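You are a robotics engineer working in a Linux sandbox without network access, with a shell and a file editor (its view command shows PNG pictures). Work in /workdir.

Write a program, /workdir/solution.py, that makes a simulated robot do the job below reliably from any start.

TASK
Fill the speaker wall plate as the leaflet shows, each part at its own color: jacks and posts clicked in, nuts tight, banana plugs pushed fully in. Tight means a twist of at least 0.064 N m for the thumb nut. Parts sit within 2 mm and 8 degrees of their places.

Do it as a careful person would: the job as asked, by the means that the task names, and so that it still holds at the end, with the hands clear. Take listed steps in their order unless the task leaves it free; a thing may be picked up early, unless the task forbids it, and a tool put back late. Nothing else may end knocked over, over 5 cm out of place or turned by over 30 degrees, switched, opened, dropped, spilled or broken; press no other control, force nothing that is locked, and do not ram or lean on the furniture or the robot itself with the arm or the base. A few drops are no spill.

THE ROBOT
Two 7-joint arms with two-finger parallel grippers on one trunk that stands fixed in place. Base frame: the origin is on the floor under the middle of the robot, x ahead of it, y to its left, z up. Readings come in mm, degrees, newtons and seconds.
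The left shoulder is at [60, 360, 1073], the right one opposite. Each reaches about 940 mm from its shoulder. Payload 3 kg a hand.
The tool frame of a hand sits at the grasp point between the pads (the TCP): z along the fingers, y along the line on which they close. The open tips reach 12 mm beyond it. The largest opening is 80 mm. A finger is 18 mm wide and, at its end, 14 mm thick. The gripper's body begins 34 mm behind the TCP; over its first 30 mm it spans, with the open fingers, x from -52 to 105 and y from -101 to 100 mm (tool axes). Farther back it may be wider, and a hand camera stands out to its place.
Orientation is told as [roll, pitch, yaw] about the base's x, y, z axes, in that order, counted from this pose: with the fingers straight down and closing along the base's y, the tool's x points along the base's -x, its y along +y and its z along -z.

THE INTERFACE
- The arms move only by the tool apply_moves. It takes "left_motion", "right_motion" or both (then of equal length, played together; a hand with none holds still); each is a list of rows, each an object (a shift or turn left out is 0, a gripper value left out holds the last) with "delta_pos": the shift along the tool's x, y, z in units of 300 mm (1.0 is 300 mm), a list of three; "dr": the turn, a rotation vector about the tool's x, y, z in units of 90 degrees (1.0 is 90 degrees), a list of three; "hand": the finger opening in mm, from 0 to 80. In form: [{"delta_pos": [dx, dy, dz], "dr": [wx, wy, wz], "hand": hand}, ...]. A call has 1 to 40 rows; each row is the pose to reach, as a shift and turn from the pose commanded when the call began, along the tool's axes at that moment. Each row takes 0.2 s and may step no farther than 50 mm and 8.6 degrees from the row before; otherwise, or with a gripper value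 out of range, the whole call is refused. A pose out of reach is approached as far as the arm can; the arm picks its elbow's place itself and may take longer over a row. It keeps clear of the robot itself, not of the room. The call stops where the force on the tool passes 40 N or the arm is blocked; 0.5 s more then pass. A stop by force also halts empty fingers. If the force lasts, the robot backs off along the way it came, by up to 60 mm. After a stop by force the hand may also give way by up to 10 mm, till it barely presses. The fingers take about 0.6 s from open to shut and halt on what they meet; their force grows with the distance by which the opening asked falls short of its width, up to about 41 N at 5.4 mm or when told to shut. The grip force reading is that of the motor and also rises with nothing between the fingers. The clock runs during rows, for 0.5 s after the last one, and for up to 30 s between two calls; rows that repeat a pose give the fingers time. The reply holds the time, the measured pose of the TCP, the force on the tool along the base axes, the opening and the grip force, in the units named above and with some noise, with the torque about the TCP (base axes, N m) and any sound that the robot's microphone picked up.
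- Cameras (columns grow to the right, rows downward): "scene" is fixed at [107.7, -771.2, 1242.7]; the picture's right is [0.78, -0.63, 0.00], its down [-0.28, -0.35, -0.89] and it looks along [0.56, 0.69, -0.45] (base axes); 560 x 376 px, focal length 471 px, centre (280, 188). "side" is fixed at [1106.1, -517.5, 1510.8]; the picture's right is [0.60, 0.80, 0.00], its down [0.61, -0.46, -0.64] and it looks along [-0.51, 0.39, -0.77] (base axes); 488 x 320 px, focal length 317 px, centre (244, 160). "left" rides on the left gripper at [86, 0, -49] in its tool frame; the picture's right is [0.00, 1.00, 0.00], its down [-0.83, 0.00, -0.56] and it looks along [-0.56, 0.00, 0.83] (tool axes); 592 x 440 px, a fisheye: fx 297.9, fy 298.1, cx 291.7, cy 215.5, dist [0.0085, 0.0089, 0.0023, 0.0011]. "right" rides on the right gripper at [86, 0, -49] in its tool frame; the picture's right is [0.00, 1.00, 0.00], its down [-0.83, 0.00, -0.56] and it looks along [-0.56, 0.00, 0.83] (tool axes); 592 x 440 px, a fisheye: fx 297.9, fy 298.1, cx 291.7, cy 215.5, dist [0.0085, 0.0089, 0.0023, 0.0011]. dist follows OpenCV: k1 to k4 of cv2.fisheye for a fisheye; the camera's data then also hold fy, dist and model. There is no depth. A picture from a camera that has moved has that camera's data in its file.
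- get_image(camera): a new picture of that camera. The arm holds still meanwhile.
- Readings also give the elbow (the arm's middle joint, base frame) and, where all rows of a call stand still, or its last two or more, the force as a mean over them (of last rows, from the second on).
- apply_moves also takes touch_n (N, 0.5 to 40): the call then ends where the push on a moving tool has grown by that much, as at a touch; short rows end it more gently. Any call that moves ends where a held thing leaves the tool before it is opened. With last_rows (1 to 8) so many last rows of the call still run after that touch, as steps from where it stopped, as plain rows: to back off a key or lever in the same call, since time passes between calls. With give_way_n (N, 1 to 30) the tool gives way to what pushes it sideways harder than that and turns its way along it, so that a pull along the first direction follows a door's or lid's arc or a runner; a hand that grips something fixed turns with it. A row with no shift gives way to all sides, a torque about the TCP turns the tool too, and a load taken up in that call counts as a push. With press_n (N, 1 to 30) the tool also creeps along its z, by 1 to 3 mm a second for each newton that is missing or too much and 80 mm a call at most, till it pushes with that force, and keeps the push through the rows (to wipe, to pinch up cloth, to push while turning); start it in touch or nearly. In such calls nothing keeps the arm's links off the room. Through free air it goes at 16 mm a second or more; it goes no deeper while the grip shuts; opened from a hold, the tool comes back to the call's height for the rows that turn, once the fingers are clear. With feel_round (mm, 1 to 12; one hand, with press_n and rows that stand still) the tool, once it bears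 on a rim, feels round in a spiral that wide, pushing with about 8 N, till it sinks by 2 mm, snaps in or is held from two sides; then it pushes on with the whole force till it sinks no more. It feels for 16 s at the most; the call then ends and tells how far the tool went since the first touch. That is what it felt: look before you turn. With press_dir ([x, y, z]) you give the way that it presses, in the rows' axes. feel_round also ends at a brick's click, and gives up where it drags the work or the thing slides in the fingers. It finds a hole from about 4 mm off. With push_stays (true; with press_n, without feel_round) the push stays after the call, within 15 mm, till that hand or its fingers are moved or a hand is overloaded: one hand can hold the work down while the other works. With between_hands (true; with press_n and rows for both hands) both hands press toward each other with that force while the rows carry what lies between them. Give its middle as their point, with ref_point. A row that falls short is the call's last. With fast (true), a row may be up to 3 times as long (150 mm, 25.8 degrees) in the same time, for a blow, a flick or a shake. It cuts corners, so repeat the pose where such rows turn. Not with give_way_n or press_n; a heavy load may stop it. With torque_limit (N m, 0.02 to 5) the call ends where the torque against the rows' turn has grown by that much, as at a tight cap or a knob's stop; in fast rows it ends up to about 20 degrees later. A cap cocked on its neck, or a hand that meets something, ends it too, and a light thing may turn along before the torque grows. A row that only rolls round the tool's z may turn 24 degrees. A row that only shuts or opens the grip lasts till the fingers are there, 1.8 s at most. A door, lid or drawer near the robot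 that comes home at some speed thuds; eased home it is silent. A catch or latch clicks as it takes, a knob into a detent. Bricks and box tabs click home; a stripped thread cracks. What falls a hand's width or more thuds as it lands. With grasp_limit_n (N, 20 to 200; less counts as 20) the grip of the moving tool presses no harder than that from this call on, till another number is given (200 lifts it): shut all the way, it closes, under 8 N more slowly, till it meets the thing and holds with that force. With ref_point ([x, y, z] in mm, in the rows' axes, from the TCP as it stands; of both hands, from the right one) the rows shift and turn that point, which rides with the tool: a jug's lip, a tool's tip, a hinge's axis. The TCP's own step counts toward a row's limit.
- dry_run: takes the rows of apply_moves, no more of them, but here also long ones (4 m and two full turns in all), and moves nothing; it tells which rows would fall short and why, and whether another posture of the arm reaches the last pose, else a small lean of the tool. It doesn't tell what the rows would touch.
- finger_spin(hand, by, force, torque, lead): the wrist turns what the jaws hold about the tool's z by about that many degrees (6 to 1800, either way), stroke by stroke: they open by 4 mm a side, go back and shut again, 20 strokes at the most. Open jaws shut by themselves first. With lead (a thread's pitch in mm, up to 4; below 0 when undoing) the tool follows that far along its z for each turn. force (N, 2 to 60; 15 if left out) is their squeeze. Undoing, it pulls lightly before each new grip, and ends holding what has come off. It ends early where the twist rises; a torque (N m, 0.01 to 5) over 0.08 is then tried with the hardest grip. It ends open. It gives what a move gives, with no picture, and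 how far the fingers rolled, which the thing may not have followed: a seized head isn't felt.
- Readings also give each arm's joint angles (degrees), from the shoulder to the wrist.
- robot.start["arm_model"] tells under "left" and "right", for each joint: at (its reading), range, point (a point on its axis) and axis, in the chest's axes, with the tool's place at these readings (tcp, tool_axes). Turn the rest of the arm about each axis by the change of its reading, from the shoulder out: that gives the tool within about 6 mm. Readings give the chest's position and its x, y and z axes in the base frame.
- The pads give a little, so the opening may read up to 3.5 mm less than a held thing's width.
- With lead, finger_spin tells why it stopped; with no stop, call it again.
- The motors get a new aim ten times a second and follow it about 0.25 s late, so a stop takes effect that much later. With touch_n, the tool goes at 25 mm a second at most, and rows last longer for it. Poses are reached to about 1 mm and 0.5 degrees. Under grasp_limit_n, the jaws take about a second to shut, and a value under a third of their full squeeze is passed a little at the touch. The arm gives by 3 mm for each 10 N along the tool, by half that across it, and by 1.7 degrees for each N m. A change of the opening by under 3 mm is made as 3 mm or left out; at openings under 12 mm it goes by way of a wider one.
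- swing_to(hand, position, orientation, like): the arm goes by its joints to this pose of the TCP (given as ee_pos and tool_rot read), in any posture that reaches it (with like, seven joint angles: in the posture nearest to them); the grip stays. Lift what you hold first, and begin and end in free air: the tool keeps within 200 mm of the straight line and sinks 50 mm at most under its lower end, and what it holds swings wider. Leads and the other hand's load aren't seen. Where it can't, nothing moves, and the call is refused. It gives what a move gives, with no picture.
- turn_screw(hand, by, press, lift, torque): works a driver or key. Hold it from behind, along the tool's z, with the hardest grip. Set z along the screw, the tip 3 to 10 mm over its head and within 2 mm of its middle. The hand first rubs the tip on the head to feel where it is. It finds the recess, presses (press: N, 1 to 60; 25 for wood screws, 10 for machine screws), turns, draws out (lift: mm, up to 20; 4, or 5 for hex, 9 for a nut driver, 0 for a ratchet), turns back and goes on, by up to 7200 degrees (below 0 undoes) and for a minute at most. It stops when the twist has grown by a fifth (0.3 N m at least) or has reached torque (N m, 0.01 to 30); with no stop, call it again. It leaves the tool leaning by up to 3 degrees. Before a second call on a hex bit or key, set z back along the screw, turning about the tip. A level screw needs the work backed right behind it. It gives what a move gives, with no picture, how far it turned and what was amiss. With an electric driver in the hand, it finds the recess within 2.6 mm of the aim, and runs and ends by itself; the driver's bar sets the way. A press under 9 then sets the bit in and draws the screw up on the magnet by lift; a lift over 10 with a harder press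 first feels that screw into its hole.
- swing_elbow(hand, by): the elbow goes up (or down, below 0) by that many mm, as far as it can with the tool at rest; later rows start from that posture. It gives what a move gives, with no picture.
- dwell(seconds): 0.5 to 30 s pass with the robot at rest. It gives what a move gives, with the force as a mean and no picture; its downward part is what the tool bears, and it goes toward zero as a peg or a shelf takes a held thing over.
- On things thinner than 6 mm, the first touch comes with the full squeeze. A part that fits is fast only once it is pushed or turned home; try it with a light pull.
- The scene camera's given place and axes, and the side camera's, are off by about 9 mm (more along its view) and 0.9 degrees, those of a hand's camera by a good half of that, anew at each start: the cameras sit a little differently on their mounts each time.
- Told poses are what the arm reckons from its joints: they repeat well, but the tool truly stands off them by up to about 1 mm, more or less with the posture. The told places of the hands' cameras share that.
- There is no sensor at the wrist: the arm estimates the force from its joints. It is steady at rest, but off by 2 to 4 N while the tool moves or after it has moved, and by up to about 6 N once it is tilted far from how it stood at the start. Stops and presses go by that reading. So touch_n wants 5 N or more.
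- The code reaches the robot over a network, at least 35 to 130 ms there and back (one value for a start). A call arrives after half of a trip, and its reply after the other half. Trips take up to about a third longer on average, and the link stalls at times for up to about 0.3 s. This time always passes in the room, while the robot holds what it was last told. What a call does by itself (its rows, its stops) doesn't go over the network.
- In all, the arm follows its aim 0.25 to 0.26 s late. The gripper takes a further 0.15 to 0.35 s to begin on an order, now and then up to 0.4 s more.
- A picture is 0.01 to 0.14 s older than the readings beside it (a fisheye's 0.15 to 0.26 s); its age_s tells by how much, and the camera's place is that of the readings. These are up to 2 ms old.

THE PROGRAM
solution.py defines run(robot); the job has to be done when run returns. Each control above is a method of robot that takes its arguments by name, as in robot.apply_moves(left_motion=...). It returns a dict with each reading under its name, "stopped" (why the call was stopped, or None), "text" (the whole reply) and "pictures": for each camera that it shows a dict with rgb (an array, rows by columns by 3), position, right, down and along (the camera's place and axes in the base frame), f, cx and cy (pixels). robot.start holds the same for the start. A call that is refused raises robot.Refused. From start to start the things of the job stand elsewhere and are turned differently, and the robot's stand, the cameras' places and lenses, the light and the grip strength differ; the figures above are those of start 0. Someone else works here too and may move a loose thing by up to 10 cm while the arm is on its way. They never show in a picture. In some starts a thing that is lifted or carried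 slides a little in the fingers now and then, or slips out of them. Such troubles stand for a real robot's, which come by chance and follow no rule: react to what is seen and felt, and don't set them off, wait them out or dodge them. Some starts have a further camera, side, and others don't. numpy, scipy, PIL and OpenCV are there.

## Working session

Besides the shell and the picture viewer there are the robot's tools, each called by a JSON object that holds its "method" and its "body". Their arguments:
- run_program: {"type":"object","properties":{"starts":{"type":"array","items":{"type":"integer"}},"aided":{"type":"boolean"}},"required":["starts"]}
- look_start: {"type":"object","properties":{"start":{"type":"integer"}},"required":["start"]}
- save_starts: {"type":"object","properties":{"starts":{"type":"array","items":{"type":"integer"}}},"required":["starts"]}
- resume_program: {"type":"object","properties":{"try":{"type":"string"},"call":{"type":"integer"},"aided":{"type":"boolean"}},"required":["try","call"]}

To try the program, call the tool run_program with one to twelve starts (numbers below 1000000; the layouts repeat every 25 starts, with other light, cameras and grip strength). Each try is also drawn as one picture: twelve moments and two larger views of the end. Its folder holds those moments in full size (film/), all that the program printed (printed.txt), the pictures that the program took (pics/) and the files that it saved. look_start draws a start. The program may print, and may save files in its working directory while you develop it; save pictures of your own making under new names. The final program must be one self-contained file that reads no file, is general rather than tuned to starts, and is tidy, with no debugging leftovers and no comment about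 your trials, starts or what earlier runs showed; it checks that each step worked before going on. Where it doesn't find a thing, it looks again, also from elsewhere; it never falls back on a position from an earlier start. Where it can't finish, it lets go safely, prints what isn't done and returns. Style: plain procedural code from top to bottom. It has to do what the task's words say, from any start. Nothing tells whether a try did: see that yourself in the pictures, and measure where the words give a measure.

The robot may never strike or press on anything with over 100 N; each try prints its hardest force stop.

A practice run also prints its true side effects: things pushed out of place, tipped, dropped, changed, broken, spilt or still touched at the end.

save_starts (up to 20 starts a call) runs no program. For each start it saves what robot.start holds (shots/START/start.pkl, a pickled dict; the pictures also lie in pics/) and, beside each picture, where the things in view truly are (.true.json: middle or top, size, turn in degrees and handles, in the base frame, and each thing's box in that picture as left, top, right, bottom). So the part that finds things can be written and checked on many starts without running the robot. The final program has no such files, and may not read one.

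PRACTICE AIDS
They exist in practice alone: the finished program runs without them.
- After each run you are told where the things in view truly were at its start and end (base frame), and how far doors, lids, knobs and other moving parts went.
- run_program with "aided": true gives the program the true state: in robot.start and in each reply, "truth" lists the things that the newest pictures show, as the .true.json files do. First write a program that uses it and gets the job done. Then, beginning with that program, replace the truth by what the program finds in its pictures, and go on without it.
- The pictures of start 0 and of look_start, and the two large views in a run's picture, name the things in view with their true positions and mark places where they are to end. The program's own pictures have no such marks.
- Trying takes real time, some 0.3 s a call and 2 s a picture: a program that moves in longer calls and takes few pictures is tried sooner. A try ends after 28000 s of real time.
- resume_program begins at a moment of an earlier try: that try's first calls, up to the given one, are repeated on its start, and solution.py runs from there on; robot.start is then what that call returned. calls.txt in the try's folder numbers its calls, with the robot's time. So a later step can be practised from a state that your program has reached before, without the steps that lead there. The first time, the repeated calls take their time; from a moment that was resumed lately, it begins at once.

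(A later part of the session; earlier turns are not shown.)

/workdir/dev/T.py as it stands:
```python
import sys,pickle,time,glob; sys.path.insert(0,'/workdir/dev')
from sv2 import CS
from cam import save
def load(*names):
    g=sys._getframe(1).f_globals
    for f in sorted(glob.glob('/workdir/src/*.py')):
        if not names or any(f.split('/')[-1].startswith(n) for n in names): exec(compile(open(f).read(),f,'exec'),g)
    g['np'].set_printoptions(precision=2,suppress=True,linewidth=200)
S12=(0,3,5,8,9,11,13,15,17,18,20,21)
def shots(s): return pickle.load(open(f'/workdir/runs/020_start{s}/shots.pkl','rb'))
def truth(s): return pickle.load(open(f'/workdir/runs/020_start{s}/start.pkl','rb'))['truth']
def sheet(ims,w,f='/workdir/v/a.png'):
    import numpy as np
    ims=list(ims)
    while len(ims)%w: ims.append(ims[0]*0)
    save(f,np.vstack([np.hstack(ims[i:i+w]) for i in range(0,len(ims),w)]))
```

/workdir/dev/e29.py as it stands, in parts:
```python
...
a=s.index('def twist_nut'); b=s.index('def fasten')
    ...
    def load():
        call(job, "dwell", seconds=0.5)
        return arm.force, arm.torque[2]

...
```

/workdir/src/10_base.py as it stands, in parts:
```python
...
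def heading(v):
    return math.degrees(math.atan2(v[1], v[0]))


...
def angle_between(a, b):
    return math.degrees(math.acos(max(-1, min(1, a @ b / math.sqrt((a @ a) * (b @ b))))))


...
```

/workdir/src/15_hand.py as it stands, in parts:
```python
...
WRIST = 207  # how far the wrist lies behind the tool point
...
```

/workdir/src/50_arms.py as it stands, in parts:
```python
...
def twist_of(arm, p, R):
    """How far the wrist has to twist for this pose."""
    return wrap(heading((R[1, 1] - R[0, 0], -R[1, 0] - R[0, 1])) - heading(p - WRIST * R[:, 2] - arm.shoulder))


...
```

```bash
cd /workdir && dev/lg 037_start17 0 2000 170 | cut -c1-170 | sed -n 1,220p
```

```text
began 1798262909.574608
0 t0/0 STEP goals 0 held [None, None]
0 t0/3 plate 0.8506174 [588. -90. 752.] 0
1 t4/5 mv l 11 [ 379.6 490.1 1011.8] e [-0.4 0.1 -0.2] 0.3 F [-0.1, -0.5, 1.7] o 80.0 
2 t6/7 mv r 6 [587.6 -90.1 941.6] e [-0.4 -0.1 -0.4] 0.2 F [1.2, -2.2, -1.3] o 0.0 
3 t6/10 sight 0.8595599 0.9615384615384616 [580.53 -92.48 743.92]
4 t9/14 mv r 10 [593.1 -94.5 914.4] e [ 0.2 -0.6 0. ] 0.3 F [-0.1, -0.2, -0.1] o 0.0 
5 t9/16 sight 0.8613487 0.9571125168140754 [587.58 -96.44 743.26]
6 t14/20 mv r 19 [596.6 -89.6 911.8] e [-0.1 0.3 0.1] 0.3 F [-0.3, -1.9, -0.4] o 0.0 
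7 t14/22 sight 0.87730265 0.9638611156585937 [581.72 -85.12 743.37]
8 t18/25 mv r 13 [ 585.7 -141.9 814.4] e [-0.4 -0.1 -0.1] 0.2 F [1.3, -1.6, -0.6] o 0.0 
9 t21/28 mv r 20 [ 585.8 -141.6 797.9] e [-0.1 0.2 13.5] 0.1 F [0.5, -2.5, 0.0] o 0.0 {T6} ["stop14 's line, as far along as the tool got"]
10 t22/30 mv r 2 [ 585.9 -141.8 827.8] e [ 0.1 -0.2 -0.1] 0.1 F [0.5, -1.3, -0.8] o 0.0 
11 t25/33 mv r 12 [611.8 -90.4 866.6] e [ 0.3 -0.4 -0.1] 0.1 F [0.1, -1.6, 1.4] o 0.0 
12 t25/35 sight 0.82083327 0.9707317073170731 [580.7 -92.84 743.55]
13 t30/39 mv r 17 [ 380.3 -490.5 1000.7] e [ 0.3 -0.5 -0.4] 0.3 F [-0.2, -1.0, 0.0] o 0.0 
14 t33/42 mv l 15 [585.9 -90.1 931.6] e [-0.6 -0.3 0.5] 0.2 F [-0.1, -0.4, 1.7] o 0.0 
15 t33/45 sight 0.90898997 0.9692097816314921 [588.51 -96.72 746.74]
16 t37/48 mv l 10 [596.7 -89.4 911.1] e [0.2 0.5 0. ] 0.2 F [0.5, 0.6, 1.9] o 0.0 
17 t37/51 sight 0.88176453 0.963855421686747 [591.47 -90.65 745.64]
18 t42/57 mv l 19 [596.6 -90.3 912. ] e [ 0.3 -0.1 0.9] 0.1 F [0.5, 0.0, 2.2] o 0.0 
19 t42/61 sight 0.8652746 0.9042369221184848 [581.47 -95.24 745.85]
20 t46/65 mv l 10 [610.5 -90.8 866.2] e [-0.5 -0.3 0.1] 0.4 F [-0.2, 1.1, 1.0] o 0.0 
21 t46/68 sight 0.878031 0.9756877264256605 [588.06 -95.64 745.91]
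21 t46/69 calibrated left [585.98 -90.37 741.1 ] -0.3443966058058423 [ 1.61 -6.51 1.16 0.18 0.3 0.16] [ 0.98 1. 1.01 -0.19 -0. 0.2 ]
21 t46/69 calibrated right [585.98 -90.37 741.1 ] -0.3443966058058423 [ 1.6 1.74 4.9 -0.52 -0.36 -0.44] [ 0.97 1. 1.03 -0.18 -0. 0.18]
21 t46/70 colours (6, 7, 5) [3, 2, 3, 2]
22 t49/73 mv l 6 [456.7 50.6 890.7] e [-0.1 0.2 -0.4] 0.2 F [0.3, -0.7, 2.0] o 0.0 
24 t51/76 mv l 5 [458.1 210.3 890.8] e [ 0.3 -0.1 -0.3] 0.3 F [-0.1, -0.3, 1.4] o 0.0 
26 t53/79 mv l 4 [568. 220.6 891.1] e [0.2 0.9 0. ] 0.2 F [0.4, 0.8, 0.8] o 0.0 
28 t54/82 mv l 5 [576.6 79.1 891.4] e [-0.4 -0.6 0.3] 0.3 F [-1.1, 0.9, 1.5] o 0.0 
30 t56/86 mv l 5 [687.5 39.3 900.9] e [ 0.7 0.3 -0.2] 0.3 F [-0.4, 1.3, -0.3] o 0.0 
32 t58/89 mv l 5 [697.8 208.9 901.2] e [ 0. -0.1 0.1] 0.4 F [-0.7, -0.1, 1.6] o 0.0 
34 t60/92 mv l 6 [702.4 138.6 931.3] e [ 0. -0.3 0.2] 0.1 F [-0.8, 0.4, 1.7] o 0.0 
36 t63/99 mv l 14 [ 380.5 489.3 1001.7] e [ 0.5 -0.7 0.6] 0.1 F [0.7, -0.3, 0.7] o 0.0 
37 t66/101 mv r 10 [ 455.8 -109.6 890.7] e [-0.1 -0. -0.4] 0.2 F [0.6, -3.1, 0.4] o 0.0 
39 t68/105 mv r 5 [ 455.4 -279.7 891. ] e [ 0.6 -0.1 -0.1] 0.3 F [1.3, -1.4, -0.3] o 0.0 
41 t70/109 mv r 5 [ 454.1 -439.8 891. ] e [ 0.2 -0.2 -0.1] 0.3 F [0.8, -1.5, -0.7] o 0.0 
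43 t71/112 mv r 4 [ 574.5 -440.3 891.1] e [0.6 0. 0. ] 0.1 F [1.5, -3.2, 0.4] o 0.0 
45 t73/116 mv r 5 [ 574.9 -279.6 891.1] e [0.1 0.7 0. ] 0.4 F [2.0, -3.1, 0.1] o 0.0 
47 t74/119 mv r 5 [ 684.8 -281.1 900.4] e [-0. -0.1 -0.7] 0.4 F [-0.1, -2.1, -0.6] o 0.0 
49 t76/123 mv r 6 [ 683.9 -431.1 901.7] e [-0. -0.1 0.6] 0.2 F [2.3, -1.1, -0.4] o 0.0 
51 t79/128 mv r 9 [ 695.7 -110.5 900.8] e [-0.2 0.5 -0.3] 0.3 F [1.5, -1.3, 1.3] o 0.0 
52 t79/172 survey blue jack [132.4 123. 10.5] tilt 83 head 30 share 0.86 match 0.38 
52 t79/172 survey green jack [103.3 222. 9.7] tilt 85 head 36 share 0.87 match 0.49 
52 t79/172 survey red post [ 22.8 298.1 8.1] tilt 90 head 48 share 0.90 match 0.60 
52 t79/172 survey red post [-15.4 125.5 8.1] tilt 90 head 170 share 0.89 match 0.44 
52 t79/172 survey white bushing [-182.9 13.2 5.7] tilt 0 head -0 share 0.86 match 0.67 
52 t79/172 survey white bushing [-48.2 174.2 5.7] tilt 0 head 0 share 0.86 match 0.55 
52 t79/172 survey white bushing [168. 287.5 6. ] tilt 0 head -0 share 0.81 match 0.63 
52 t79/172 survey white bushing [102.8 41.6 6.4] tilt 0 head 0 share 0.77 match 0.50 
52 t79/172 survey red nut [ -20.3 -161.2 0.2] tilt 1 head 0 share 0.77 match 0.53 
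52 t79/172 survey black nut [-175.4 -209.4 0.1] tilt 0 head -0 share 0.76 match 0.70 
52 t79/172 survey black nut [ 85.8 -153.2 -0.5] tilt 1 head 0 share 0.73 match 0.57 
52 t79/172 survey purple jack [ 63. 278. 17.2] tilt 1 head -1 share 0.66 match 0.62 
52 t79/172 survey red nut [ -91. -206.2 -0.2] tilt 1 head -3 share 0.71 match 0.55 
52 t79/172 survey red plug [ 25.7 -318.7 20. ] tilt 1 head -0 share 0.67 match 0.55 
52 t79/172 survey red plug [ 25.3 -226.6 20.2] tilt 0 head -0 share 0.51 match 0.47 
52 t79/172 survey black plug [ 26. -272.7 20. ] tilt 0 head -0 share 0.48 match 0.36 
52 t79/172 survey black post [-12.4 318.8 21.1] tilt 1 head -0 share 0.65 match 0.53 
52 t79/172 survey black plug [ 24.9 -180.8 19.7] tilt 2 head -0 share 0.51 match 0.56 
52 t79/172 survey black post [-11.9 227. 21. ] tilt 1 head -0 share 0.47 match 0.47 
52 t79/172 survey black post [ -3. 106.7 9.7] tilt 91 head 113 share -0.45 match 0.21 
52 t79/172 STEP goals 19 held [None, None]
53 t100/191 mv r 17 [ 381. -490.5 1001.4] e [ 1. -0.5 0.3] 0.1 F [0.5, -2.1, -1.2] o 0.0 
54 t100/192 option left purple jack top fit [650. 187. 775.] lean 0 twist 15 open 30/18 cost 1.2 room 102
55 t103/196 mv l 13 [650. 186.9 909.4] e [-0.4 -0.3 -0.3] 0.2 F [-2.0, 0.3, -0.4] o 30.0 
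57 t104/199 mv l 3 [649.9 187. 839.7] e [-0.5 -0.2 -0. ] 0.2 F [0.9, -0.4, 1.3] o 30.0 
58 t104/201 again purple jack [ 61.8 278.7 18.3] tilt 1 head 1 share 0.67 match 0.64 
59 t104/202 option left purple jack top fit [650. 188. 776.] lean 0 twist 17 open 30/18 cost 1.1 room 103
60 t106/203 mv l 2 [649.8 188.2 805.7] e [ 0.3 0.3 -0.1] 0.3 F [1.0, 0.7, 1.2] o 30.0 
61 t108/206 mv l 8 [649.8 188. 776. ] e [0.3 0.1 0.2] 0.2 F [-0.3, 0.3, 2.8] o 30.0 {T8} 
62 t109/208 mv l 1 [649.7 188. 776. ] e [0.2 0.1 0.2] 0.2 F [-0.4, 0.3, 2.8] o 18.0 {G20} 
63 t110/210 mv l 1 [649.7 187.9 776. ] e [0.2 0. 0.2] 0.2 F [-0.3, 0.3, 2.8] o 17.8 {G200} 
64 t112/212 mv l 4 [649.9 188. 821.4] e [0.4 0.1 0.6] 0.2 F [0.0, -0.9, 1.1] o 17.8 
64 t112/212 STEP goals 19 held [('jack', 'fit'), None]
66 t116/219 mv l 15 [586.6 -90.9 844.5] e [ 0.5 -0.5 0.5] 0.2 F [0.2, -1.0, 0.5] o 17.8 
67 t116/221 fits [(np.float64(0.75), array([0.4, 0.4, 0.1])), (np.float64(0.72), array([-0.2, 0.4, 0.5])), (np.float64(0.26), array([-0.2, 0.3, 4.2]))]
67 t116/221 held jack match 0.75 shift [0.35 0.4 0.13] turn [ 0.04 -1.21 0.01] tilt 1 
67 t116/221 marks 0.98 [-0.39 -0.14 -0.31] [-0.01 0. 0.06]
68 t117/223 mv l 3 [587. -90.7 823.7] e [0.5 0.2 0.2] 0.2 F [-1.1, 0.9, 1.6] o 17.8 
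69 t118/225 mv l 2 [587.1 -90.8 823.8] e [0.6 0.1 0.8] 0.2 F [-1.0, 0.8, 1.6] o 17.8 
70 t119/227 mv l 2 [586.2 -91.4 822.1] e [-0.3 -0.5 -0.4] 0.2 F [-1.0, 1.1, 2.4] o 17.8 
71 t120/229 mv l 2 [586.3 -91.5 822.2] e [-0.2 -0.6 0.2] 0.4 F [-0.8, 1.8, 2.0] o 17.8 
72 t121/231 mv l 18 [586.8 -91.1 820.5] e [ 0.4 0.1 24.6] 0.2 F [-1.1, 2.2, 3.1] o 17.8 {T6} ["stop4 's line, as far along as the tool got"]
72 t121/231 lowered 18.5 [ 0.27 -0.1 0. ]
73 t124/236 mv l 3 [585.9 -90.9 812.9] e [-0.9 0.2 -7.6] 0.2 F [1.5, -0.2, -0.3] o 17.8 {'press_n': 6, 'feel_round': 3} ['the left tool went since the first touch: [-0.9,
74 t126/239 mv l 12 [585.9 -91.1 809. ] e [ 0. -0.2 13. ] 0.2 F [0.8, 0.2, 1.4] o 17.8 {T6} ["stop7 's line, as far along as the tool got"]
74 t126/239 felt 7.0 [-0.63 -0.1 0. ]
75 t128/242 mv l 1 [585.9 -91.1 809. ] e [0. 0. 0.] 0.2 F [0.8, 0.3, 2.4] o 25.8 {G200} 
76 t129/243 mv l 3 [585.4 -90.7 837. ] e [-0.5 0.4 0. ] 0.2 F [1.0, 0.2, 1.3] o 25.8 
76 t129/243 STEP goals 19 held [None, None]
78 t130/245 mv l 2 [585.8 -90.4 846.8] e [-0.2 -0. 0.1] 0.2 F [-0.8, 0.3, 1.4] o 0.0 
79 t130/247 marks 0.99 [-0.26 -0.33 -0.03] [-0.02 0. 0.06]
80 t131/249 mv l 2 [585.9 -90.4 832.1] e [0.2 0.3 0.4] 0.1 F [-0.1, 0.3, 2.2] o 0.0 
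81 t134/252 mv l 15 [586.3 -90.6 820.2] e [ 0.5 -0.1 9.6] 0.0 F [-0.9, -1.0, 1.4] o 0.0 {T5} ["stop12 's line, as far along as the tool got"]
81 t134/252 top of jack 6.3
82 t138/258 mv l 14 [585.7 -90.7 814.2] e [ 2.1 -2.4 13.5] 0.9 F [-3.0, 1.9, 24.5] o 0.0 {T28} ['heard: snap']
83 t139/260 mv l 3 [585.5 -90.6 814.4] e [-0.2 0.1 0.2] 0.1 F [-0.9, -0.3, 2.4] o 0.0 
83 t139/260 clicked at 0.5
84 t140/262 mv l 3 [585.6 -90.6 834.5] e [-0.1 0.1 0.3] 0.1 F [0.8, -0.4, 0.9] o 0.0 
84 t140/262 STEP goals 18 held [None, None]
85 t145/267 mv l 20 [ 381.3 490.3 1000.2] e [ 1.3 0.3 -0.9] 0.2 F [-0.5, 0.3, 2.1] o 0.0 
86 t145/268 option right blue jack foot hand over [710. 27. 756.] lean 0 twist -1 open 31/15 cost 13.5 room 5
87 t149/273 mv r 19 [708.9 26.6 889.3] e [-1. 0.1 -1.3] 0.0 F [0.6, -0.8, 0.8] o 31.0 
89 t150/276 mv r 3 [709.1 27. 820. ] e [-0.8 0.5 -0.6] 0.0 F [2.0, -1.7, 0.5] o 31.0 
90 t150/280 again blue jack [131.1 122.6 10.4] tilt 81 head 32 share 0.83 match 0.34 
91 t150/281 option right blue jack foot hand over [709. 26. 756.] lean 0 twist 1 open 30/14 cost 12.3 room 4
92 t152/282 mv r 2 [709. 25.8 785.8] e [0.3 0.1 0.2] 0.1 F [1.5, -2.0, -0.2] o 31.0 
93 t154/284 mv r 8 [708.9 25.5 755.9] e [ 0.2 -0.2 0.3] 0.1 F [0.3, -0.6, 0.5] o 31.0 {T8} 
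94 t156/288 mv r 1 [708.9 25.5 755.9] e [ 0.2 -0.2 0.3] 0.1 F [0.2, -0.7, -0.1] o 16.0 {G20} 
95 t158/290 mv r 1 [708.8 25.5 755.9] e [ 0.1 -0.2 0.3] 0.1 F [0.1, -0.6, 0.0] o 15.8 {G200} 
96 t159/293 mv r 4 [708.8 25.5 801. ] e [ 0.1 -0.2 0.4] 0.1 F [1.6, -1.6, -1.4] o 15.8 
96 t159/293 STEP goals 18 held [None, ('jack', 'hand over')]
97 t164/302 mv r 23 [436.1 0.3 859.5] e [ 0.1 0.3 -0.1] 0.3 F [0.2, -1.1, -2.9] o 15.8 
98 t167/308 mv l 13 [436.6 57.8 917.8] e [0.5 0.2 0.3] 0.3 F [0.6, 0.5, 1.4] o 32.0 
99 t167/311 fits [(np.float64(0.56), array([-3.1, -0. , 2. ])), (np.float64(0.65), array([-1.9, -1.1, 2.5])), (np.float64(0.65), array([-1.3, -1.6, 2.7]))]
99 t167/311 held jack match 0.65 shift [-1.25 -1.57 2.73] turn [-0.04 1.47 0.1 ] tilt 42 
100 t169/313 mv l 2 [437.7 38.6 889.9] e [-0.1 0. 0.5] 0.2 F [1.0, 1.6, 2.2] o 32.0 
101 t170/317 mv l 7 [437.7 25.6 874.7] e [-0. 0.4 0.2] 0.1 F [0.8, 2.5, 4.9] o 32.0 {T8} 
102 t173/321 mv l 1 [437.6 25.4 875. ] e [-0.1 0.2 0.5] 0.3 F [0.2, 1.2, 5.5] o 18.0 {G20} 
103 t174/324 mv l 1 [437.6 25.4 874.9] e [-0.1 0.2 0.4] 0.4 F [0.0, 1.7, 5.4] o 17.8 {G200} 
104 t175/327 mv r 1 [436.2 0.5 859.2] e [ 0.2 0.4 -0.3] 0.2 F [2.2, -0.3, -3.8] o 23.8 {G200} 
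105 t176/329 mv r 4 [436.1 -35.4 901.5] e [-0. 0. -0.] 0.2 F [1.9, -1.2, 0.5] o 23.8 
106 t181/336 mv r 22 [ 379.5 -490.5 1001. ] e [-0.5 -0.5 -0.1] 0.1 F [0.7, 0.8, 0.1] o 23.8 
106 t181/336 STEP goals 18 held [('jack', 'fit'), None]
108 t185/341 mv l 13 [618.5 -90.3 844.5] e [-0.4 0.3 -0.3] 0.3 F [1.3, 0.8, 1.2] o 17.8 
109 t185/344 fits [(np.float64(0.83), array([ 3.1, 0.3, -2.5])), (np.float64(0.5), array([-0.2, -0.1, 0.4])), (np.float64(0.26), array([2.5, 0.3, 5.9]))]
109 t185/344 held jack match 0.83 shift [ 3.07 0.32 -2.51] turn [-0. 0.07 0.02] tilt 0 
109 t185/344 marks 0.98 [-0.63 -0.01 -0.46] [-0.01 0.01 0.08]
110 t186/347 mv l 3 [621.1 -90.9 821.2] e [-0.2 -0. -0.4] 0.3 F [0.2, -0.7, 0.4] o 17.8 
111 t188/349 mv l 19 [621.1 -90.8 815.6] e [-0.1 0.1 21.3] 0.1 F [1.1, -0.1, 1.4] o 17.8 {T6} ["stop6 's line, as far along as the tool got"]
111 t188/349 lowered 15.5 [-0.11 0.03 0. ]
112 t191/355 mv l 3 [621.1 -91.3 807.3] e [ 0. -0.5 -8.3] 0.6 F [1.4, 0.8, 2.6] o 17.8 {'press_n': 6, 'feel_round': 3} ['the left tool went since the first touch: [0.1, -
113 t193/357 mv l 9 [621.1 -91.3 807.3] e [ 0. 0. 13.2] 0.6 F [1.5, 1.0, 2.1] o 17.8 {T6} ["stop3 's line, as far along as the tool got"]
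113 t193/357 felt 7.2 [-0.18 -0.31 0. ]
114 t194/358 mv l 1 [621.1 -91.3 807.3] e [0. 0. 0.] 0.6 F [1.3, 0.7, 1.9] o 25.8 {G200} 
115 t195/359 mv l 3 [621.5 -91.4 835. ] e [ 0.4 -0.1 -0.3] 0.6 F [1.3, 1.7, 1.1] o 25.8 
115 t195/359 STEP goals 18 held [None, None]
117 t196/362 mv l 2 [618.5 -90.5 838.8] e [-0.5 0.1 0.1] 0.5 F [1.1, 2.1, 1.6] o 0.0 
118 t196/364 marks 0.99 [-0.05 -0.07 0.06] [-0.03 -0. 0.08]
119 t198/366 mv l 2 [619.3 -90.5 823.9] e [0.4 0.1 0.2] 0.2 F [0.6, 0.8, 2.8] o 0.0 
120 t200/369 mv l 15 [619.3 -90.7 813.1] e [ 0.2 -0.2 10.6] 0.1 F [1.1, 0.7, 2.8] o 0.0 {T5} ["stop9 's line, as far along as the tool got"]
120 t200/369 top of jack 7.2
121 t203/375 mv l 14 [619.2 -90.6 807.3] e [ 2.7 -2.2 13.7] 0.7 F [-2.0, 2.5, 25.4] o 0.0 {T28} ['heard: snap']
122 t205/377 mv l 3 [619.1 -90.4 807.5] e [-0.1 0.2 0.2] 0.1 F [0.2, 0.8, 2.5] o 0.0 
122 t205/377 clicked at 1.6
123 t206/379 mv l 3 [619. -90.2 827. ] e [-0.2 0.4 -0.3] 0.0 F [0.6, 0.6, 0.6] o 0.0 
123 t206/379 STEP goals 17 held [None, None]
124 t206/393 option left green jack anyhow move [683. 127. 767.] lean 8 twist 54 open 31/18 cost 44.9 room 23
125 t217/396 mv l 13 [683.6 126.5 901. ] e [ 0.2 -0. -0.5] 0.1 F [1.2, 0.5, 1.2] o 31.0 
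127 t218/400 mv l 3 [683.6 126.6 831.3] e [ 0.2 0.1 -0.2] 0.1 F [-0.5, 0.1, 0.4] o 31.0 
128 t218/403 again green jack [101.2 222.3 10.3] tilt 80 head 36 share 0.83 match 0.62 
129 t218/411 option left green jack anyhow move [682. 126. 765.] lean 0 twist 57 open 30/18 cost 43.6 room 28
130 t224/412 mv l 3 [682.3 126.5 795.3] e [ 0.5 0.2 -0.1] 0.2 F [0.3, 0.4, 0.6] o 31.0 
131 t226/414 mv l 8 [681.7 126.1 765.4] e [-0.1 -0.2 0. ] 0.2 F [-1.1, 1.2, 1.4] o 31.0 {T8} 
132 t228/416 mv l 1 [681.8 126.1 765.6] e [ 0. -0.2 0.2] 0.2 F [-1.0, 1.2, 1.3] o 0.0 {G20} 
133 t229/417 mv l 1 [681.7 126.1 765.6] e [-0.1 -0.2 0.2] 0.2 F [-1.0, 1.1, 1.3] o 31.0 {G200} 
133 t229/417 SETBACK the fingers closed to 0 mm on a jack of 18 mm
133 t229/417 STEP goals 17 held [None, None]
134 t229/429 option left green jack anyhow move [682. 126. 767.] lean 16 twist 53 open 30/18 cost 45.3 room 19
135 t236/430 mv l 5 [681.5 126.7 902.9] e [-0.3 0.4 0.5] 0.3 F [-0.7, -0.3, 0.9] o 31.0 
137 t238/433 mv l 3 [681.7 126.5 832.5] e [-0.1 0.2 0.1] 0.2 F [0.0, -0.4, 1.0] o 31.0 
138 t238/437 again green jack [121.6 163. 10.3] tilt 82 head 11 share 0.86 match 0.51 
138 t238/437 again green jack [121.3 163.9 10.3] tilt 83 head 8 share 0.81 match 0.58 
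138 t238/437 SETBACK the jack is not where it was
138 t238/437 STEP goals 17 held [None, None]
139 t238/439 option left green jack foot hand over [698. 71. 756.] lean 0 twist 32 open 31/15 cost 13.3 room 37
140 t243/441 mv l 12 [697.4 70.7 890.3] e [-0.3 -0.8 -0.3] 0.2 F [-0.8, 1.5, 1.0] o 31.0 
142 t244/445 mv l 3 [697.5 71.5 820.7] e [-0.2 0. 0.1] 0.3 F [0.0, 1.3, 0.6] o 31.0 
143 t244/450 SETBACK the jack is not where it was
143 t244/450 STEP goals 17 held [None, None]
144 t244/452 option left green jack foot hand over [698. 70. 756.] lean 0 twist 35 open 31/15 cost 14.6 room 36
145 t248/454 mv l 3 [698.2 69.7 890.7] e [ 0.2 -0.1 0.1] 0.3 F [0.0, 0.6, -0.2] o 31.0 
147 t249/457 mv l 3 [697.7 70.3 820.5] e [-0.3 0.5 -0.1] 0.3 F [1.0, 0.4, 1.9] o 31.0 
148 t249/460 again green jack [121.3 162.3 10.2] tilt 81 head 7 share 0.78 match 0.46 
149 t249/460 option left green jack foot hand over [698. 70. 757.] lean 8 twist 32 open 30/14 cost 16.3 room 46
150 t251/462 mv l 3 [698.1 69.8 787. ] e [-0.2 -0.2 0.3] 0.1 F [0.3, 2.3, 1.4] o 31.0 
151 t253/463 mv l 8 [698.5 69.7 756.5] e [ 0.2 -0.3 -0.2] 0.2 F [0.1, 1.0, 1.8] o 31.0 {T8} 
152 t255/465 mv l 1 [698.5 69.8 756.5] e [ 0.2 -0.2 -0.2] 0.1 F [0.2, 1.0, 1.7] o 16.0 {G20} 
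153 t256/466 mv l 1 [698.5 69.8 756.6] e [ 0.2 -0.2 -0.1] 0.1 F [0.2, 1.0, 1.7] o 16.0 {G200} 
154 t257/468 mv l 4 [698.4 69.9 801.6] e [ 0.1 -0.1 -0.1] 0.2 F [0.8, 0.1, 0.4] o 16.0 
154 t257/468 STEP goals 17 held [('jack', 'hand over'), None]
155 t263/478 mv l 26 [436.2 -0.3 865.3] e [ 0.2 -0.3 0.1] 0.4 F [-0.6, 0.6, 1.5] o 16.0 
156 t266/484 mv r 13 [435.5 -61.1 918.3] e [-0.8 0.1 0.5] 0.1 F [1.6, -1.0, 0.1] o 31.8 
157 t266/487 fits [(np.float64(0.47), array([-2.2, 0.5, 1.8])), (np.float64(0.47), array([-1.9, 0.7, 1.9])), (np.float64(0.46), array([-1.8, 0.8, 2. ]))]
157 t266/487 held jack match 0.47 shift [-2.17 0.52 1.75] turn [-0.02 1.48 0. ] tilt 46 
158 t267/489 mv r 2 [437.2 -40.6 892.8] e [0.2 0.1 0. ] 0.1 F [1.1, -1.6, 0.5] o 31.8 
159 t269/492 mv r 7 [436.7 -26.2 879.1] e [-0.3 0.1 0.2] 0.1 F [0.6, -1.4, -1.0] o 31.8 {T8} 
160 t271/495 mv r 1 [436.6 -26.4 879. ] e [-0.4 -0.1 0.1] 0.1 F [0.6, -0.8, -1.1] o 18.2 {G20} 
161 t272/499 mv r 1 [436.7 -26.4 879. ] e [-0.3 -0.1 0.1] 0.1 F [0.6, -0.8, -1.1] o 18.0 {G200} 
162 t273/501 mv l 1 [436.1 -0.2 865.3] e [ 0. -0.1 0. ] 0.3 F [-0.6, 1.0, 1.3] o 23.8 {G200} 
163 t275/503 mv l 4 [435.9 38.8 904.2] e [-0.2 0.5 -0.4] 0.2 F [0.3, 1.5, -0.2] o 23.8 
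164 t280/511 mv l 22 [ 380. 489.8 1001. ] e [ 0. -0.2 -0.1] 0.2 F [1.2, 1.5, 2.2] o 23.8 
164 t280/511 STEP goals 17 held [None, ('jack', 'fit')]
166 t283/516 mv r 12 [552.7 -90.6 844.3] e [-0. -0.4 -0.2] 0.2 F [0.6, -1.5, 0.1] o 17.8 
167 t283/518 fits [(np.float64(0.58), array([ 0.2, 0.5, -0.2])), (np.float64(0.53), array([-0.3, 0.5, 0.2])), (np.float64(0.18), array([-0.3, 0.5, 4.4]))]
167 t283/518 held jack match 0.58 shift [ 0.21 0.49 -0.23] turn [-0.12 -0.86 0.12] tilt 1 
167 t283/518 marks 0.93 [-0.22 -0.08 -1.25] [0.03 0.01 0.01]
168 t284/521 mv r 3 [552.9 -90.2 821.8] e [-0.1 0.5 -1. ] 0.2 F [0.5, -0.7, -0.4] o 17.8 
169 t285/522 mv r 2 [553. -90.3 822. ] e [ 0. 0.4 -0.3] 0.2 F [0.5, -0.7, -0.5] o 17.8 
170 t286/525 mv r 2 [553. -90.3 821.9] e [0. 0.4 0.1] 0.2 F [0.5, -0.7, -0.5] o 17.8 
171 t287/526 mv r 2 [553.7 -91.3 822. ] e [ 0.7 -0.6 0.7] 0.5 F [0.8, -1.4, 0.2] o 17.8 
172 t289/528 mv r 18 [553.6 -90.5 818.6] e [ 0.3 0.5 23.7] 0.2 F [2.2, 0.4, -0.7] o 17.8 {T6} ["stop5 's line, as far along as the tool got"]
172 t289/528 lowered 17.3 [0.58 0.34 0. ]
173 t293/535 mv r 3 [554. -90.1 807.5] e [ 0.4 0.4 -11.1] 0.4 F [0.5, -0.5, 0.3] o 17.8 {'press_n': 6, 'feel_round': 3} ['the right tool went since the first touch: [0.2,
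174 t294/537 mv r 9 [554. -90.1 807.5] e [ 0. 0. 12.2] 0.4 F [0.0, -0.8, 0.4] o 17.8 {T6} ["stop3 's line, as far along as the tool got"]
174 t294/537 felt 6.2 [0.95 0.68 0. ]
175 t295/541 mv r 1 [554. -90.1 807.5] e [0. 0. 0.] 0.4 F [-0.1, -1.0, 0.1] o 25.8 {G200} 
176 t296/542 mv r 3 [553.7 -89.9 835.3] e [-0.3 0.2 -0.2] 0.4 F [0.3, -2.6, -1.3] o 25.8 
176 t296/542 STEP goals 17 held [None, None]
178 t298/544 mv r 2 [552.9 -90.5 846.3] e [-0.1 -0.3 -0.6] 0.3 F [0.2, 0.4, -0.3] o 0.0 
179 t298/546 marks 0.96 [-0.02 0.38 -0.25] [0.02 0. 0. ]
180 t299/547 mv r 2 [553.6 -89.6 832.2] e [0.6 0.2 0.5] 0.1 F [-1.7, -1.3, -2.1] o 0.0 
181 t300/548 mv r 2 [552.8 -90.4 831.2] e [-0.2 -0.6 0. ] 0.1 F [-0.7, -0.9, -1.2] o 0.0 
182 t301/549 mv r 2 [552.8 -90.4 831.2] e [-0.2 -0.6 0.5] 0.1 F [-0.7, -0.9, -1.2] o 0.0 
183 t302/551 mv r 2 [552.7 -88.9 829.8] e [-0.3 0.9 -0.4] 0.1 F [0.6, -2.2, -1.1] o 0.0 
184 t304/553 mv r 15 [552.7 -89.4 819.3] e [-0.1 -0. 10.6] 0.1 F [0.0, -2.2, 0.4] o 0.0 {T5} ["stop10 's line, as far along as the tool got"]
184 t304/553 top of jack 5.4
185 t308/558 mv r 13 [552.3 -89.1 813.4] e [ 2.8 2. 12.1] 1.0 F [-0.6, -2.5, 27.1] o 0.0 {T28} ['heard: snap']
```

```bash
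cd /workdir && for s in 0 4 5 13 17 18 21 22; do echo "== $s"; grep -h "SETBACK\|END" runs/037_start$s/log.txt | cut -c1-130 | awk '{k=$0; sub(/^[0-9]+ t[0-9\/]+ /,"",k); if(k!=last) print; last=k}' | head -24; tail -1 runs/037_start$s/log.txt | cut -c1-100; done
```

```text
== 0
57 t106/208 SETBACK the jack is not where it was
114 t210/357 SETBACK the jack is no longer between the fingers
286 t510/837 SETBACK the bushing is no longer between the fingers
337 t597/994 SETBACK the right arm did not get to [ 760. -138.  809.]
398 t693/1143 SETBACK the fingers closed to 0 mm on a bushing of 21 mm
409 t718/1172 SETBACK the fingers closed to 0 mm on a bushing of 22 mm
414 t726/1187 SETBACK the bushing is not where it was
461 t830/1345 SETBACK the fingers closed to 0 mm on a bushing of 21 mm
482 t868/1399 STEP goals 13 held [None, None]
== 4
246 t389/691 SETBACK the right arm did not get to [627. 166. 805.]
249 t393/697 SETBACK the bushing is no longer between the fingers
667 t1103/2013 SETBACK the nut does not come tight
1644 t2741/4194 END []
1644 t2741/4194 END []
== 5
102 t177/331 SETBACK the fingers closed to 0 mm on a jack of 19 mm
108 t194/358 SETBACK the jack is not where it was
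154 t277/491 SETBACK the jack stays 12 mm above its place
460 t721/1258 SETBACK the post is no longer between the fingers
554 t871/1565 SETBACK a post was heard to come loose
562 t879/1587 SETBACK the right arm did not get to [ 561. -192.  815.]
564 t880/1589 SETBACK the right arm did not get to [ 560. -192.  861.]
740 t1186/2189 SETBACK a post was heard to come loose
850 t1385/2465 SETBACK the nut does not come tight
935 t1535/2706 SETBACK a post was heard to come loose
1111 t1795/3113 SETBACK the post did not click
1166 t1876/3297 STEP goals 1 held [None, None]
== 13
113 t191/339 SETBACK the jack is no longer between the fingers
349 t462/938 SETBACK no blue jack is to be seen
401 t574/1144 SETBACK the left arm did not get to [ 475. -119.  914.]
416 t590/1179 SETBACK the left arm did not get to [ 461. -122.  902.]
451 t633/1290 SETBACK no blue jack is to be seen
487 t708/1456 STEP goals 17 held [None, None]
== 17
133 t229/417 SETBACK the fingers closed to 0 mm on a jack of 18 mm
138 t238/437 SETBACK the jack is not where it was
461 t724/1311 SETBACK a post was heard to come loose
703 t1144/2073 SETBACK the nut does not come tight
1081 t1764/2992 END []
1081 t1764/2992 END []
== 18
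96 t177/329 SETBACK the jack stays 14 mm above its place
113 t221/405 SETBACK the jack stays 13 mm above its place
186 t343/586 SETBACK the jack cannot be put in as it is held
596 t1070/1860 SETBACK a post was heard to come loose
663 t1185/2068 SETBACK the right hand met something 5 mm before its aim
670 t1203/2102 SETBACK a post was heard to come loose
766 t1343/2297 STEP goals 6 held [None, None]
== 21
181 t301/519 SETBACK the fingers closed to 20 mm on a jack of 15 mm
205 t341/585 SETBACK the jack cannot be put in as it is held
349 t472/815 SETBACK the bushing cannot be put in as it is held
554 t629/1108 SETBACK the post cannot be put in as it is held
857 t974/1803 SETBACK the left arm did not get to [626. -83. 910.]
872 t988/1836 SETBACK the left arm did not get to [641. -46. 920.]
887 t1003/1867 SETBACK the left arm did not get to [622. -74. 914.]
902 t1018/1897 SETBACK the left arm did not get to [613. -68. 908.]
911 t1027/1918 SETBACK the left arm did not get to [732.   9. 892.]
926 t1041/1947 SETBACK the left arm did not get to [624. -64. 910.]
926 t1041/1947 STEP goals 9 held [None, None]
== 22
74 t134/254 SETBACK the jack is not where it was
146 t263/439 SETBACK there is no room to set the jack down
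146 t263/451 STEP goals 18 held [('jack', 'move'), None]
```

```bash
cd /workdir && grep -h "twist \|rubbed\|top of nut\|pop" runs/037_start4/log.txt | grep -v option | cut -c1-110 | head -120
```

```text
565 t908/1700 top of nut 2.5
566 t913/1709 rubbed 2.2 [-0.47  0.02  0.  ]
567 t919/1718 rubbed 1.7 [-0.17  0.42  0.  ]
568 t925/1731 rubbed 1.0 [-0.27 -0.08  0.  ]
569 t931/1742 rubbed 0.5 [ 0.23 -0.38  0.  ]
570 t937/1752 rubbed 0.2 [-0.07 -0.08  0.  ]
578 t951/1768 twist 0.01 [ 0.03 -0.38  0.  ] [ 0.01 -0.03 -0.  ]
585 t961/1785 twist -0.01 [0.52 0.44 0.  ] [-0.02  0.03  0.  ]
593 t973/1804 twist -0.01 [ 0.03 -0.39  0.  ] [-0.    0.01  0.  ]
599 t982/1820 twist 0.00 [-0.16 -0.6   0.  ] [ 0.01 -0.03 -0.  ]
601 t988/1831 rubbed -0.3 [ 0.53  0.32 -0.  ]
602 t994/1841 rubbed -0.4 [ 0.93 -0.08 -0.  ]
603 t1000/1850 rubbed -0.3 [ 0.83 -0.08 -0.  ]
614 t1016/1875 twist 0.03 [-0.77 -0.78  0.  ] [ 0.04 -0.09 -0.  ]
620 t1026/1890 twist 0.04 [ 0.39 -0.1   0.  ] [-0.02  0.05  0.  ]
626 t1035/1908 twist 0.06 [ 0.51 -0.14  0.  ] [-0.    0.01  0.  ]
632 t1044/1924 twist 0.06 [ 0.31 -0.15  0.  ] [-0.    0.01  0.  ]
634 t1050/1933 rubbed -0.4 [ 0.33 -0.48 -0.  ]
635 t1056/1942 rubbed -0.4 [-0.47 -0.18 -0.  ]
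643 t1069/1961 twist 0.01 [ 0.23 -0.48  0.  ] [ 0.04 -0.08 -0.  ]
651 t1080/1977 twist 0.00 [-0.01 -0.4   0.  ] [-0.    0.01  0.  ]
657 t1090/1993 twist 0.02 [ 0.69 -0.11  0.  ] [-0.  0.  0.]
666 t1102/2011 twist 0.02 [ 0.09 -0.41  0.  ] [ 0.06 -0.13 -0.  ]
672 t1109/2024 top of nut -0.3
673 t1114/2032 rubbed -0.2 [ 0.36  0.07 -0.  ]
674 t1120/2041 rubbed -0.1 [ 0.46  0.37 -0.  ]
685 t1136/2066 twist -0.01 [-0.44 -0.43  0.  ] [-0.05  0.09  0.  ]
692 t1146/2084 twist 0.01 [ 0.11 -0.52  0.  ] [ 0.01 -0.02 -0.  ]
699 t1156/2101 twist 0.02 [ 0.1 -0.5  0. ] [ 0.04 -0.08 -0.  ]
705 t1166/2117 twist 0.02 [ 0.36 -0.42  0.  ] [ 0.03 -0.06 -0.  ]
707 t1172/2126 rubbed -0.4 [ 0.56  0.27 -0.  ]
708 t1178/2136 rubbed -0.3 [ 0.86 -0.13 -0.  ]
718 t1192/2158 twist 0.05 [ 0.36 -0.23  0.  ] [ 0.2  -0.41 -0.  ]
724 t1202/2175 twist 0.03 [ 0.36 -0.02  0.  ] [-0.    0.01  0.  ]
730 t1211/2189 twist 0.04 [-0.24 -0.03  0.  ] [ 0.   -0.01 -0.  ]
739 t1224/2209 twist 0.03 [ 0.36 -0.02 -0.  ] [ 0.01 -0.02 -0.  ]
741 t1230/2217 rubbed -0.4 [ 0.16 -0.63 -0.  ]
742 t1236/2226 rubbed -0.3 [-0.14 -0.03 -0.  ]
753 t1252/2245 twist 0.02 [0.36 0.67 0.  ] [-0.05  0.1   0.  ]
761 t1263/2258 twist 0.03 [ 0.21 -0.33  0.  ] [ 0.26 -0.51 -0.  ]
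769 t1275/2269 twist 0.03 [0.36 0.09 0.  ] [ 0.02 -0.05 -0.  ]
776 t1285/2279 twist 0.05 [0.23 0.23 0.  ] [-0.02  0.03  0.  ]
785 t1295/2290 top of nut -1.4
786 t1300/2298 rubbed -1.3 [-0.07 -0.67 -0.  ]
787 t1306/2304 rubbed -1.3 [-0.37 -0.57 -0.  ]
796 t1320/2320 twist -0.01 [ 0.33 -0.37  0.  ] [-0.02  0.04  0.  ]
803 t1331/2335 twist 0.10 [-0.15  0.59  0.  ] [ 0.01 -0.02 -0.  ]
830 t1363/2389 top of nut 2.6
831 t1368/2397 rubbed 2.2 [ 0.43 -0.04  0.  ]
832 t1374/2406 rubbed 1.9 [ 0.23 -0.04  0.  ]
833 t1380/2415 rubbed 1.5 [-0.17  0.66  0.  ]
834 t1386/2426 rubbed 1.1 [0.03 0.56 0.  ]
835 t1392/2435 rubbed 0.6 [-0.27 -0.04  0.  ]
836 t1398/2445 rubbed 0.2 [0.13 0.46 0.  ]
837 t1404/2454 rubbed -0.1 [ 0.03 -0.44 -0.  ]
845 t1417/2472 twist 0.04 [ 0.13 -0.24  0.  ] [ 0.01 -0.02 -0.  ]
851 t1426/2487 twist 0.11 [ 0.22 -0.12  0.  ] [-0.02  0.03  0.  ]
878 t1460/2541 top of nut 2.7
879 t1465/2547 rubbed 2.3 [ 0.62 -0.45  0.  ]
880 t1471/2555 rubbed 1.7 [ 0.02 -0.15  0.  ]
881 t1477/2564 rubbed 1.2 [-0.18 -0.25  0.  ]
882 t1483/2572 rubbed 0.8 [ 0.02 -0.15  0.  ]
883 t1489/2581 rubbed 0.4 [ 0.02 -0.05  0.  ]
884 t1495/2591 rubbed 0.1 [-0.18  0.25  0.  ]
892 t1508/2610 twist 0.06 [ 0.72 -0.15  0.  ] [ 0.03 -0.03 -0.  ]
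898 t1517/2625 twist 0.05 [ 0.1  -0.02  0.  ] [ 0.05 -0.07 -0.  ]
904 t1529/2642 twist 0.03 [-0.05 -0.14  0.  ] [-0.02  0.03  0.  ]
910 t1538/2656 twist 0.04 [-0.24 -0.17  0.  ] [ 0.01 -0.02 -0.  ]
912 t1544/2664 rubbed -0.1 [-0.08  0.25 -0.  ]
913 t1550/2673 rubbed -0.1 [ 0.12  0.05 -0.  ]
923 t1565/2693 twist -0.01 [ 0.22 -0.35  0.  ] [-0.01  0.02  0.  ]
929 t1574/2708 twist -0.03 [ 0.34 -0.17  0.  ] [ 0.03 -0.04 -0.  ]
938 t1587/2726 twist -0.03 [-0.19 -0.33  0.  ] [ 0.03 -0.04 -0.  ]
947 t1599/2745 twist -0.04 [-0.32  0.21 -0.  ] [ 0.01 -0.01 -0.  ]
949 t1605/2752 rubbed 0.0 [-0.28  0.15  0.  ]
950 t1611/2761 rubbed -0.1 [ 0.32 -0.05 -0.  ]
958 t1624/2777 twist 0.01 [ 0.22 -0.15  0.  ] [-0.  0.  0.]
964 t1633/2791 twist 0.02 [0.13 0.35 0.  ] [ 0.03 -0.04 -0.  ]
970 t1642/2804 twist 0.02 [ 0.1  -0.12  0.  ] [ 0.01 -0.01 -0.  ]
976 t1652/2817 twist 0.05 [-0.11 -0.31  0.  ] [ 0.01 -0.02 -0.  ]
982 t1658/2825 top of nut -0.3
983 t1663/2831 rubbed -0.1 [ 0.93 -0.71 -0.  ]
984 t1669/2840 rubbed -0.1 [ 1.13 -0.31 -0.  ]
992 t1682/2854 twist -0.01 [0.53 0.09 0.  ] [ 0.02 -0.02 -0.  ]
998 t1692/2867 twist 0.01 [ 0.22 -0.09  0.  ] [ 0.04 -0.05 -0.  ]
1004 t1701/2879 twist 0.03 [-0.22 -0.34  0.  ] [-0.    0.01  0.  ]
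1013 t1713/2893 twist 0.01 [ 0.18 -0.05  0.  ] [-0.04  0.06  0.  ]
1015 t1719/2899 rubbed -0.4 [ 0.03 -0.01 -0.  ]
1016 t1725/2906 rubbed -0.4 [-0.17  0.49 -0.  ]
1024 t1738/2921 twist 0.03 [ 0.03 -0.01  0.  ] [-0.01  0.02  0.  ]
1030 t1747/2932 twist 0.00 [ 0.15 -0.03  0.  ] [-0.02  0.02  0.  ]
1036 t1757/2942 twist 0.04 [-0.04 -0.26  0.  ] [-0.05  0.08  0.  ]
1042 t1766/2954 twist 0.01 [-0.08 -0.33  0.  ] [-0.  0.  0.]
1044 t1772/2961 rubbed -0.0 [-0.27 -0.41 -0.  ]
1045 t1778/2968 rubbed -0.1 [-0.17  0.29 -0.  ]
1056 t1794/2984 twist 0.01 [ 0.03 -0.01  0.  ] [ 0.03 -0.04 -0.  ]
1063 t1804/3000 twist 0.02 [-0.39 -0.08  0.  ] [-0.02  0.03  0.  ]
1072 t1817/3012 twist 0.02 [ 0.33 -0.21  0.  ] [-0.08  0.1   0.  ]
1079 t1828/3024 twist 0.02 [ 0.5  -0.51  0.  ] [ 0.03 -0.05 -0.  ]
1088 t1838/3035 top of nut -0.3
1089 t1843/3039 rubbed -0.1 [ 0.01 -1.15 -0.  ]
1090 t1849/3045 rubbed -0.1 [-0.09 -0.95 -0.  ]
1098 t1862/3063 twist 0.03 [-0.19 -0.35  0.  ] [ 0.05 -0.06 -0.  ]
1104 t1871/3076 twist 0.00 [0.56 0.01 0.  ] [-0.05  0.07  0.  ]
1110 t1881/3089 twist 0.00 [ 0.22 -0.36  0.  ] [ 0.04 -0.05 -0.  ]
1116 t1891/3103 twist 0.01 [ 0.08 -0.41  0.  ] [ 0.04 -0.05 -0.  ]
1118 t1896/3112 rubbed -0.1 [ 0.31  0.05 -0.  ]
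1119 t1902/3120 rubbed -0.1 [ 0.31 -0.55 -0.  ]
1127 t1915/3138 twist 0.02 [ 0.41 -0.25  0.  ] [-0.01  0.02  0.  ]
1136 t1928/3154 twist 0.03 [ 0.12 -0.27  0.  ] [-0.04  0.05  0.  ]
1142 t1937/3167 twist -0.01 [ 0.26 -0.32  0.  ] [ 0.11 -0.15 -0.  ]
1149 t1947/3180 twist 0.03 [ 0.05 -0.36  0.  ] [ 0.02 -0.03 -0.  ]
1151 t1953/3188 rubbed -0.2 [ 0.11 -0.05 -0.  ]
1152 t1959/3195 rubbed -0.1 [-0.69 -0.05 -0.  ]
1160 t1972/3209 twist 0.04 [ 0.31 -0.15  0.  ] [ 0.04 -0.05 -0.  ]
1166 t1982/3220 twist 0.02 [ 0.27 -0.1   0.  ] [ 0. -0. -0.]
1172 t1991/3231 twist 0.03 [ 0.27 -0.09  0.  ] [-0.01  0.02  0.  ]
1178 t2001/3241 twist 0.03 [ 0.08 -0.21  0.  ] [ 0.03 -0.05 -0.  ]
1184 t2008/3249 top of nut -0.4
1185 t2013/3256 rubbed -0.2 [-0.39  0.16 -0.  ]
```

```bash
cd /workdir && cat > dev/j1.py <<'E'
from V import *
st=pickle.load(open('/workdir/shots/0/start.pkl','rb'))
for n in ('left','right'):
    m=st['arm_model'][n]; print(n,{k:(np.round(v,2).tolist() if k in('at','range','axis') else '') for k,v in m.items()})
for run in ('037_start17','037_start21'):
  for f in sorted(glob.glob(f'/workdir/runs/{run}/v*.pkl'))[::5]:
    d=pickle.load(open(f,'rb')); a=next(a for a in d['arms'] if a['name']==d['arm'])
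    arm=Record(shoulder=np.array([60,360 if d['arm']=='left' else -360,1073.]))
    print(f[-8:-4],d['arm'][0],'h %.0f tw %.0f lean %.0f'%(heading(a['p']-WRIST*a['R'][:,2]-arm.shoulder),twist_of(arm,a['p'],a['R']),angle_between(-Z,a['R'][:,2])),np.round(d['joints']))
E
cd dev && python3 j1.py
```

```text
left {'at': [16.97, -1.29, 5.35, 130.07, 0.15, 51.23, 22.16], 'range': [[-164.0, 164.0], [-99.0, 99.0], [-164.0, 164.0], [6.0, 174.0], [-164.0, 164.0], [-33.0, 179.0], [-209.0, 119.0]], 'point': '', 'axis': [[0.0, 0.0, -1.0], [0.29, 0.96, 0.0], [0.02, -0.01, -1.0], [0.38, 0.93, 0.0], [-0.72, 0.29, 0.63], [0.38, 0.93, 0.0], [0.0, -0.0, 1.0]], 'slides': '', 'tcp': '', 'tool_axes': ''}
right {'at': [4.55, -26.69, 4.74, 141.27, 2.34, 65.32, 7.8], 'range': [[-164.0, 164.0], [-99.0, 99.0], [-164.0, 164.0], [6.0, 174.0], [-164.0, 164.0], [-33.0, 179.0], [-209.0, 119.0]], 'point': '', 'axis': [[0.0, 0.0, 1.0], [-0.08, 1.0, 0.0], [-0.45, -0.04, 0.89], [-0.15, 0.99, -0.04], [0.9, 0.12, -0.42], [-0.14, 0.99, 0.0], [0.0, 0.0, -1.0]], 'slides': '', 'tcp': '', 'tool_axes': ''}
0003 r h 27 tw 0 lean 0 [ 16.  17.  12. 117.  -5.  47.   3.]
0017 l h -40 tw 70 lean 0 [39. 36.  1. 90. -0. 54. 70.]
0027 l h -15 tw -0 lean 0 [ 11.  13.   4. 132.  -1.  35.   1.]
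0038 r h 32 tw -0 lean 0 [ 19.   5.  13. 144.  -2.  32.   2.]
0048 r h 7 tw -30 lean 0 [ 10.  26.  -3. 109.   2.  45.  29.]
0067 l h -41 tw 40 lean 0 [39. 41.  1. 93. -2. 46. 41.]
0109 l h -39 tw 39 lean 0 [ 65.  52. -35.  83.  34.  56.  21.]
0138 l h -17 tw 53 lean 16 [ 46.  50. -37.  88.  44.  67.  30.]
0157 r h 22 tw -22 lean 44 [-59.  44.  81. 154. -12.   4.  25.]
0202 l h -38 tw -2 lean 0 [ 21.  38.  18. 105. -17.  40.   9.]
0234 l h -42 tw -3 lean 0 [ 30.  54.  18.  74. -18.  55.   6.]
0269 l h -30 tw 15 lean 0 [ 12.  16.  18. 127.  -8.  38.  20.]
0297 l h -23 tw -7 lean 0 [  8.  23.  15. 124. -11.  34.   0.]
0337 l h -34 tw -65 lean 8 [ 10.  26.  25. 112. -24.  49. -50.]
0373 r h 22 tw -2 lean 0 [  4.  26.  17. 118. -12.  37.  10.]
0413 l h -22 tw 22 lean 45 [ -7.   2.  39. 146.  84.  35. -42.]
0456 r h 24 tw -9 lean 0 [-94. -40. 117. 124.  51.  48. -25.]
0520 r h 8 tw 4 lean 0 [-80. -28.  93. 146.  45.  42. -36.]
0573 r h 11 tw 49 lean 0 [-119.  -42.  124.  108.   43.   54.  -76.]
0775 r h 12 tw -57 lean 0 [-91. -47. 102. 130.  59.  57.  18.]
0981 r h 5 tw 10 lean 0 [-105.  -41.  104.  123.   49.   57.  -42.]
1007 r h -0 tw 0 lean 0 [-116.  -47.  114.  123.   57.   52.  -37.]
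1045 r h 30 tw 9 lean 0 [-99. -48. 121. 105.  49.  57. -38.]
1076 r h 33 tw 12 lean 0 [-90. -43. 117. 114.  48.  54. -42.]
0003 r h 26 tw -0 lean 0 [ 15.  24.  12. 108.  -6.  49.   4.]
0017 l h -37 tw 70 lean 0 [36. 44.  2. 77. -1. 59. 70.]
0027 l h -14 tw -0 lean 0 [  9.  19.   5. 122.  -3.  39.   2.]
0038 r h 29 tw -0 lean 0 [ 16.  11.  13. 135.  -4.  34.   3.]
0048 r h 7 tw -30 lean 0 [10. 34. -3. 96.  2. 50. 29.]
0067 l h -40 tw 40 lean 0 [36. 43.  5. 89. -5. 48. 42.]
0106 l h -40 tw 10 lean 0 [ 35.  31.   5. 116.  -4.  34.  13.]
0150 l h -36 tw 37 lean 1 [ 51.  56. -22.  70.  22.  57.  27.]
0185 r h 36 tw 4 lean 16 [  6.  16.  27. 136. -20.  15.  11.]
0232 r h 46 tw -75 lean 0 [-98. -27. 142. 114.  23.  47.  60.]
0263 l h -29 tw 29 lean 0 [ 134.  -46. -111.  137.  -67.   47.   74.]
0357 l h -40 tw 0 lean 0 [147. -76. -92. 119. -79.  81.  45.]
0447 r h 28 tw -28 lean 0 [-116.  -51.  137.   93.   41.   53.    5.]
0481 r h 42 tw -22 lean 0 [-87. -29. 128. 121.  33.  45.   0.]
0513 l h -17 tw 2 lean 0 [ 131.  -72. -102.  112.  -77.   73.   44.]
0627 r h 20 tw 99 lean 1 [-124.  -39.  141.  106.   32.   46. -119.]
0664 l h -18 tw 18 lean 49 [ 116.  -82. -103.  140.  -72.   30.   61.]
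0702 r h 39 tw 20 lean 8 [-96. -32. 139. 127.  52.  28. -56.]
0788 l h -25 tw -25 lean 0 [ 145.  -68. -106.  105.  -72.   70.   14.]
0846 l h -18 tw -34 lean 0 [109. -60. -92. 141. -72.  66.  13.]
0856 l h -18 tw 7 lean 0 [ 150.  -64. -108.   84.  -62.   77.   36.]
0867 l h -22 tw 21 lean 0 [156. -80. -95.  77. -80.  88.  51.]
0878 l h -13 tw 18 lean 0 [118. -82. -90. 122. -83.  87.  64.]
0889 l h -35 tw 10 lean 0 [133. -82. -90. 130. -84.  85.  59.]
0899 l h -11 tw 11 lean 0 [134. -82. -92.  95. -82.  87.  48.]
0910 l h -29 tw -3 lean 0 [148. -82. -94. 101. -83.  85.  36.]
0921 l h -24 tw 15 lean 0 [157. -80. -96.  79. -79.  86.  46.]
```

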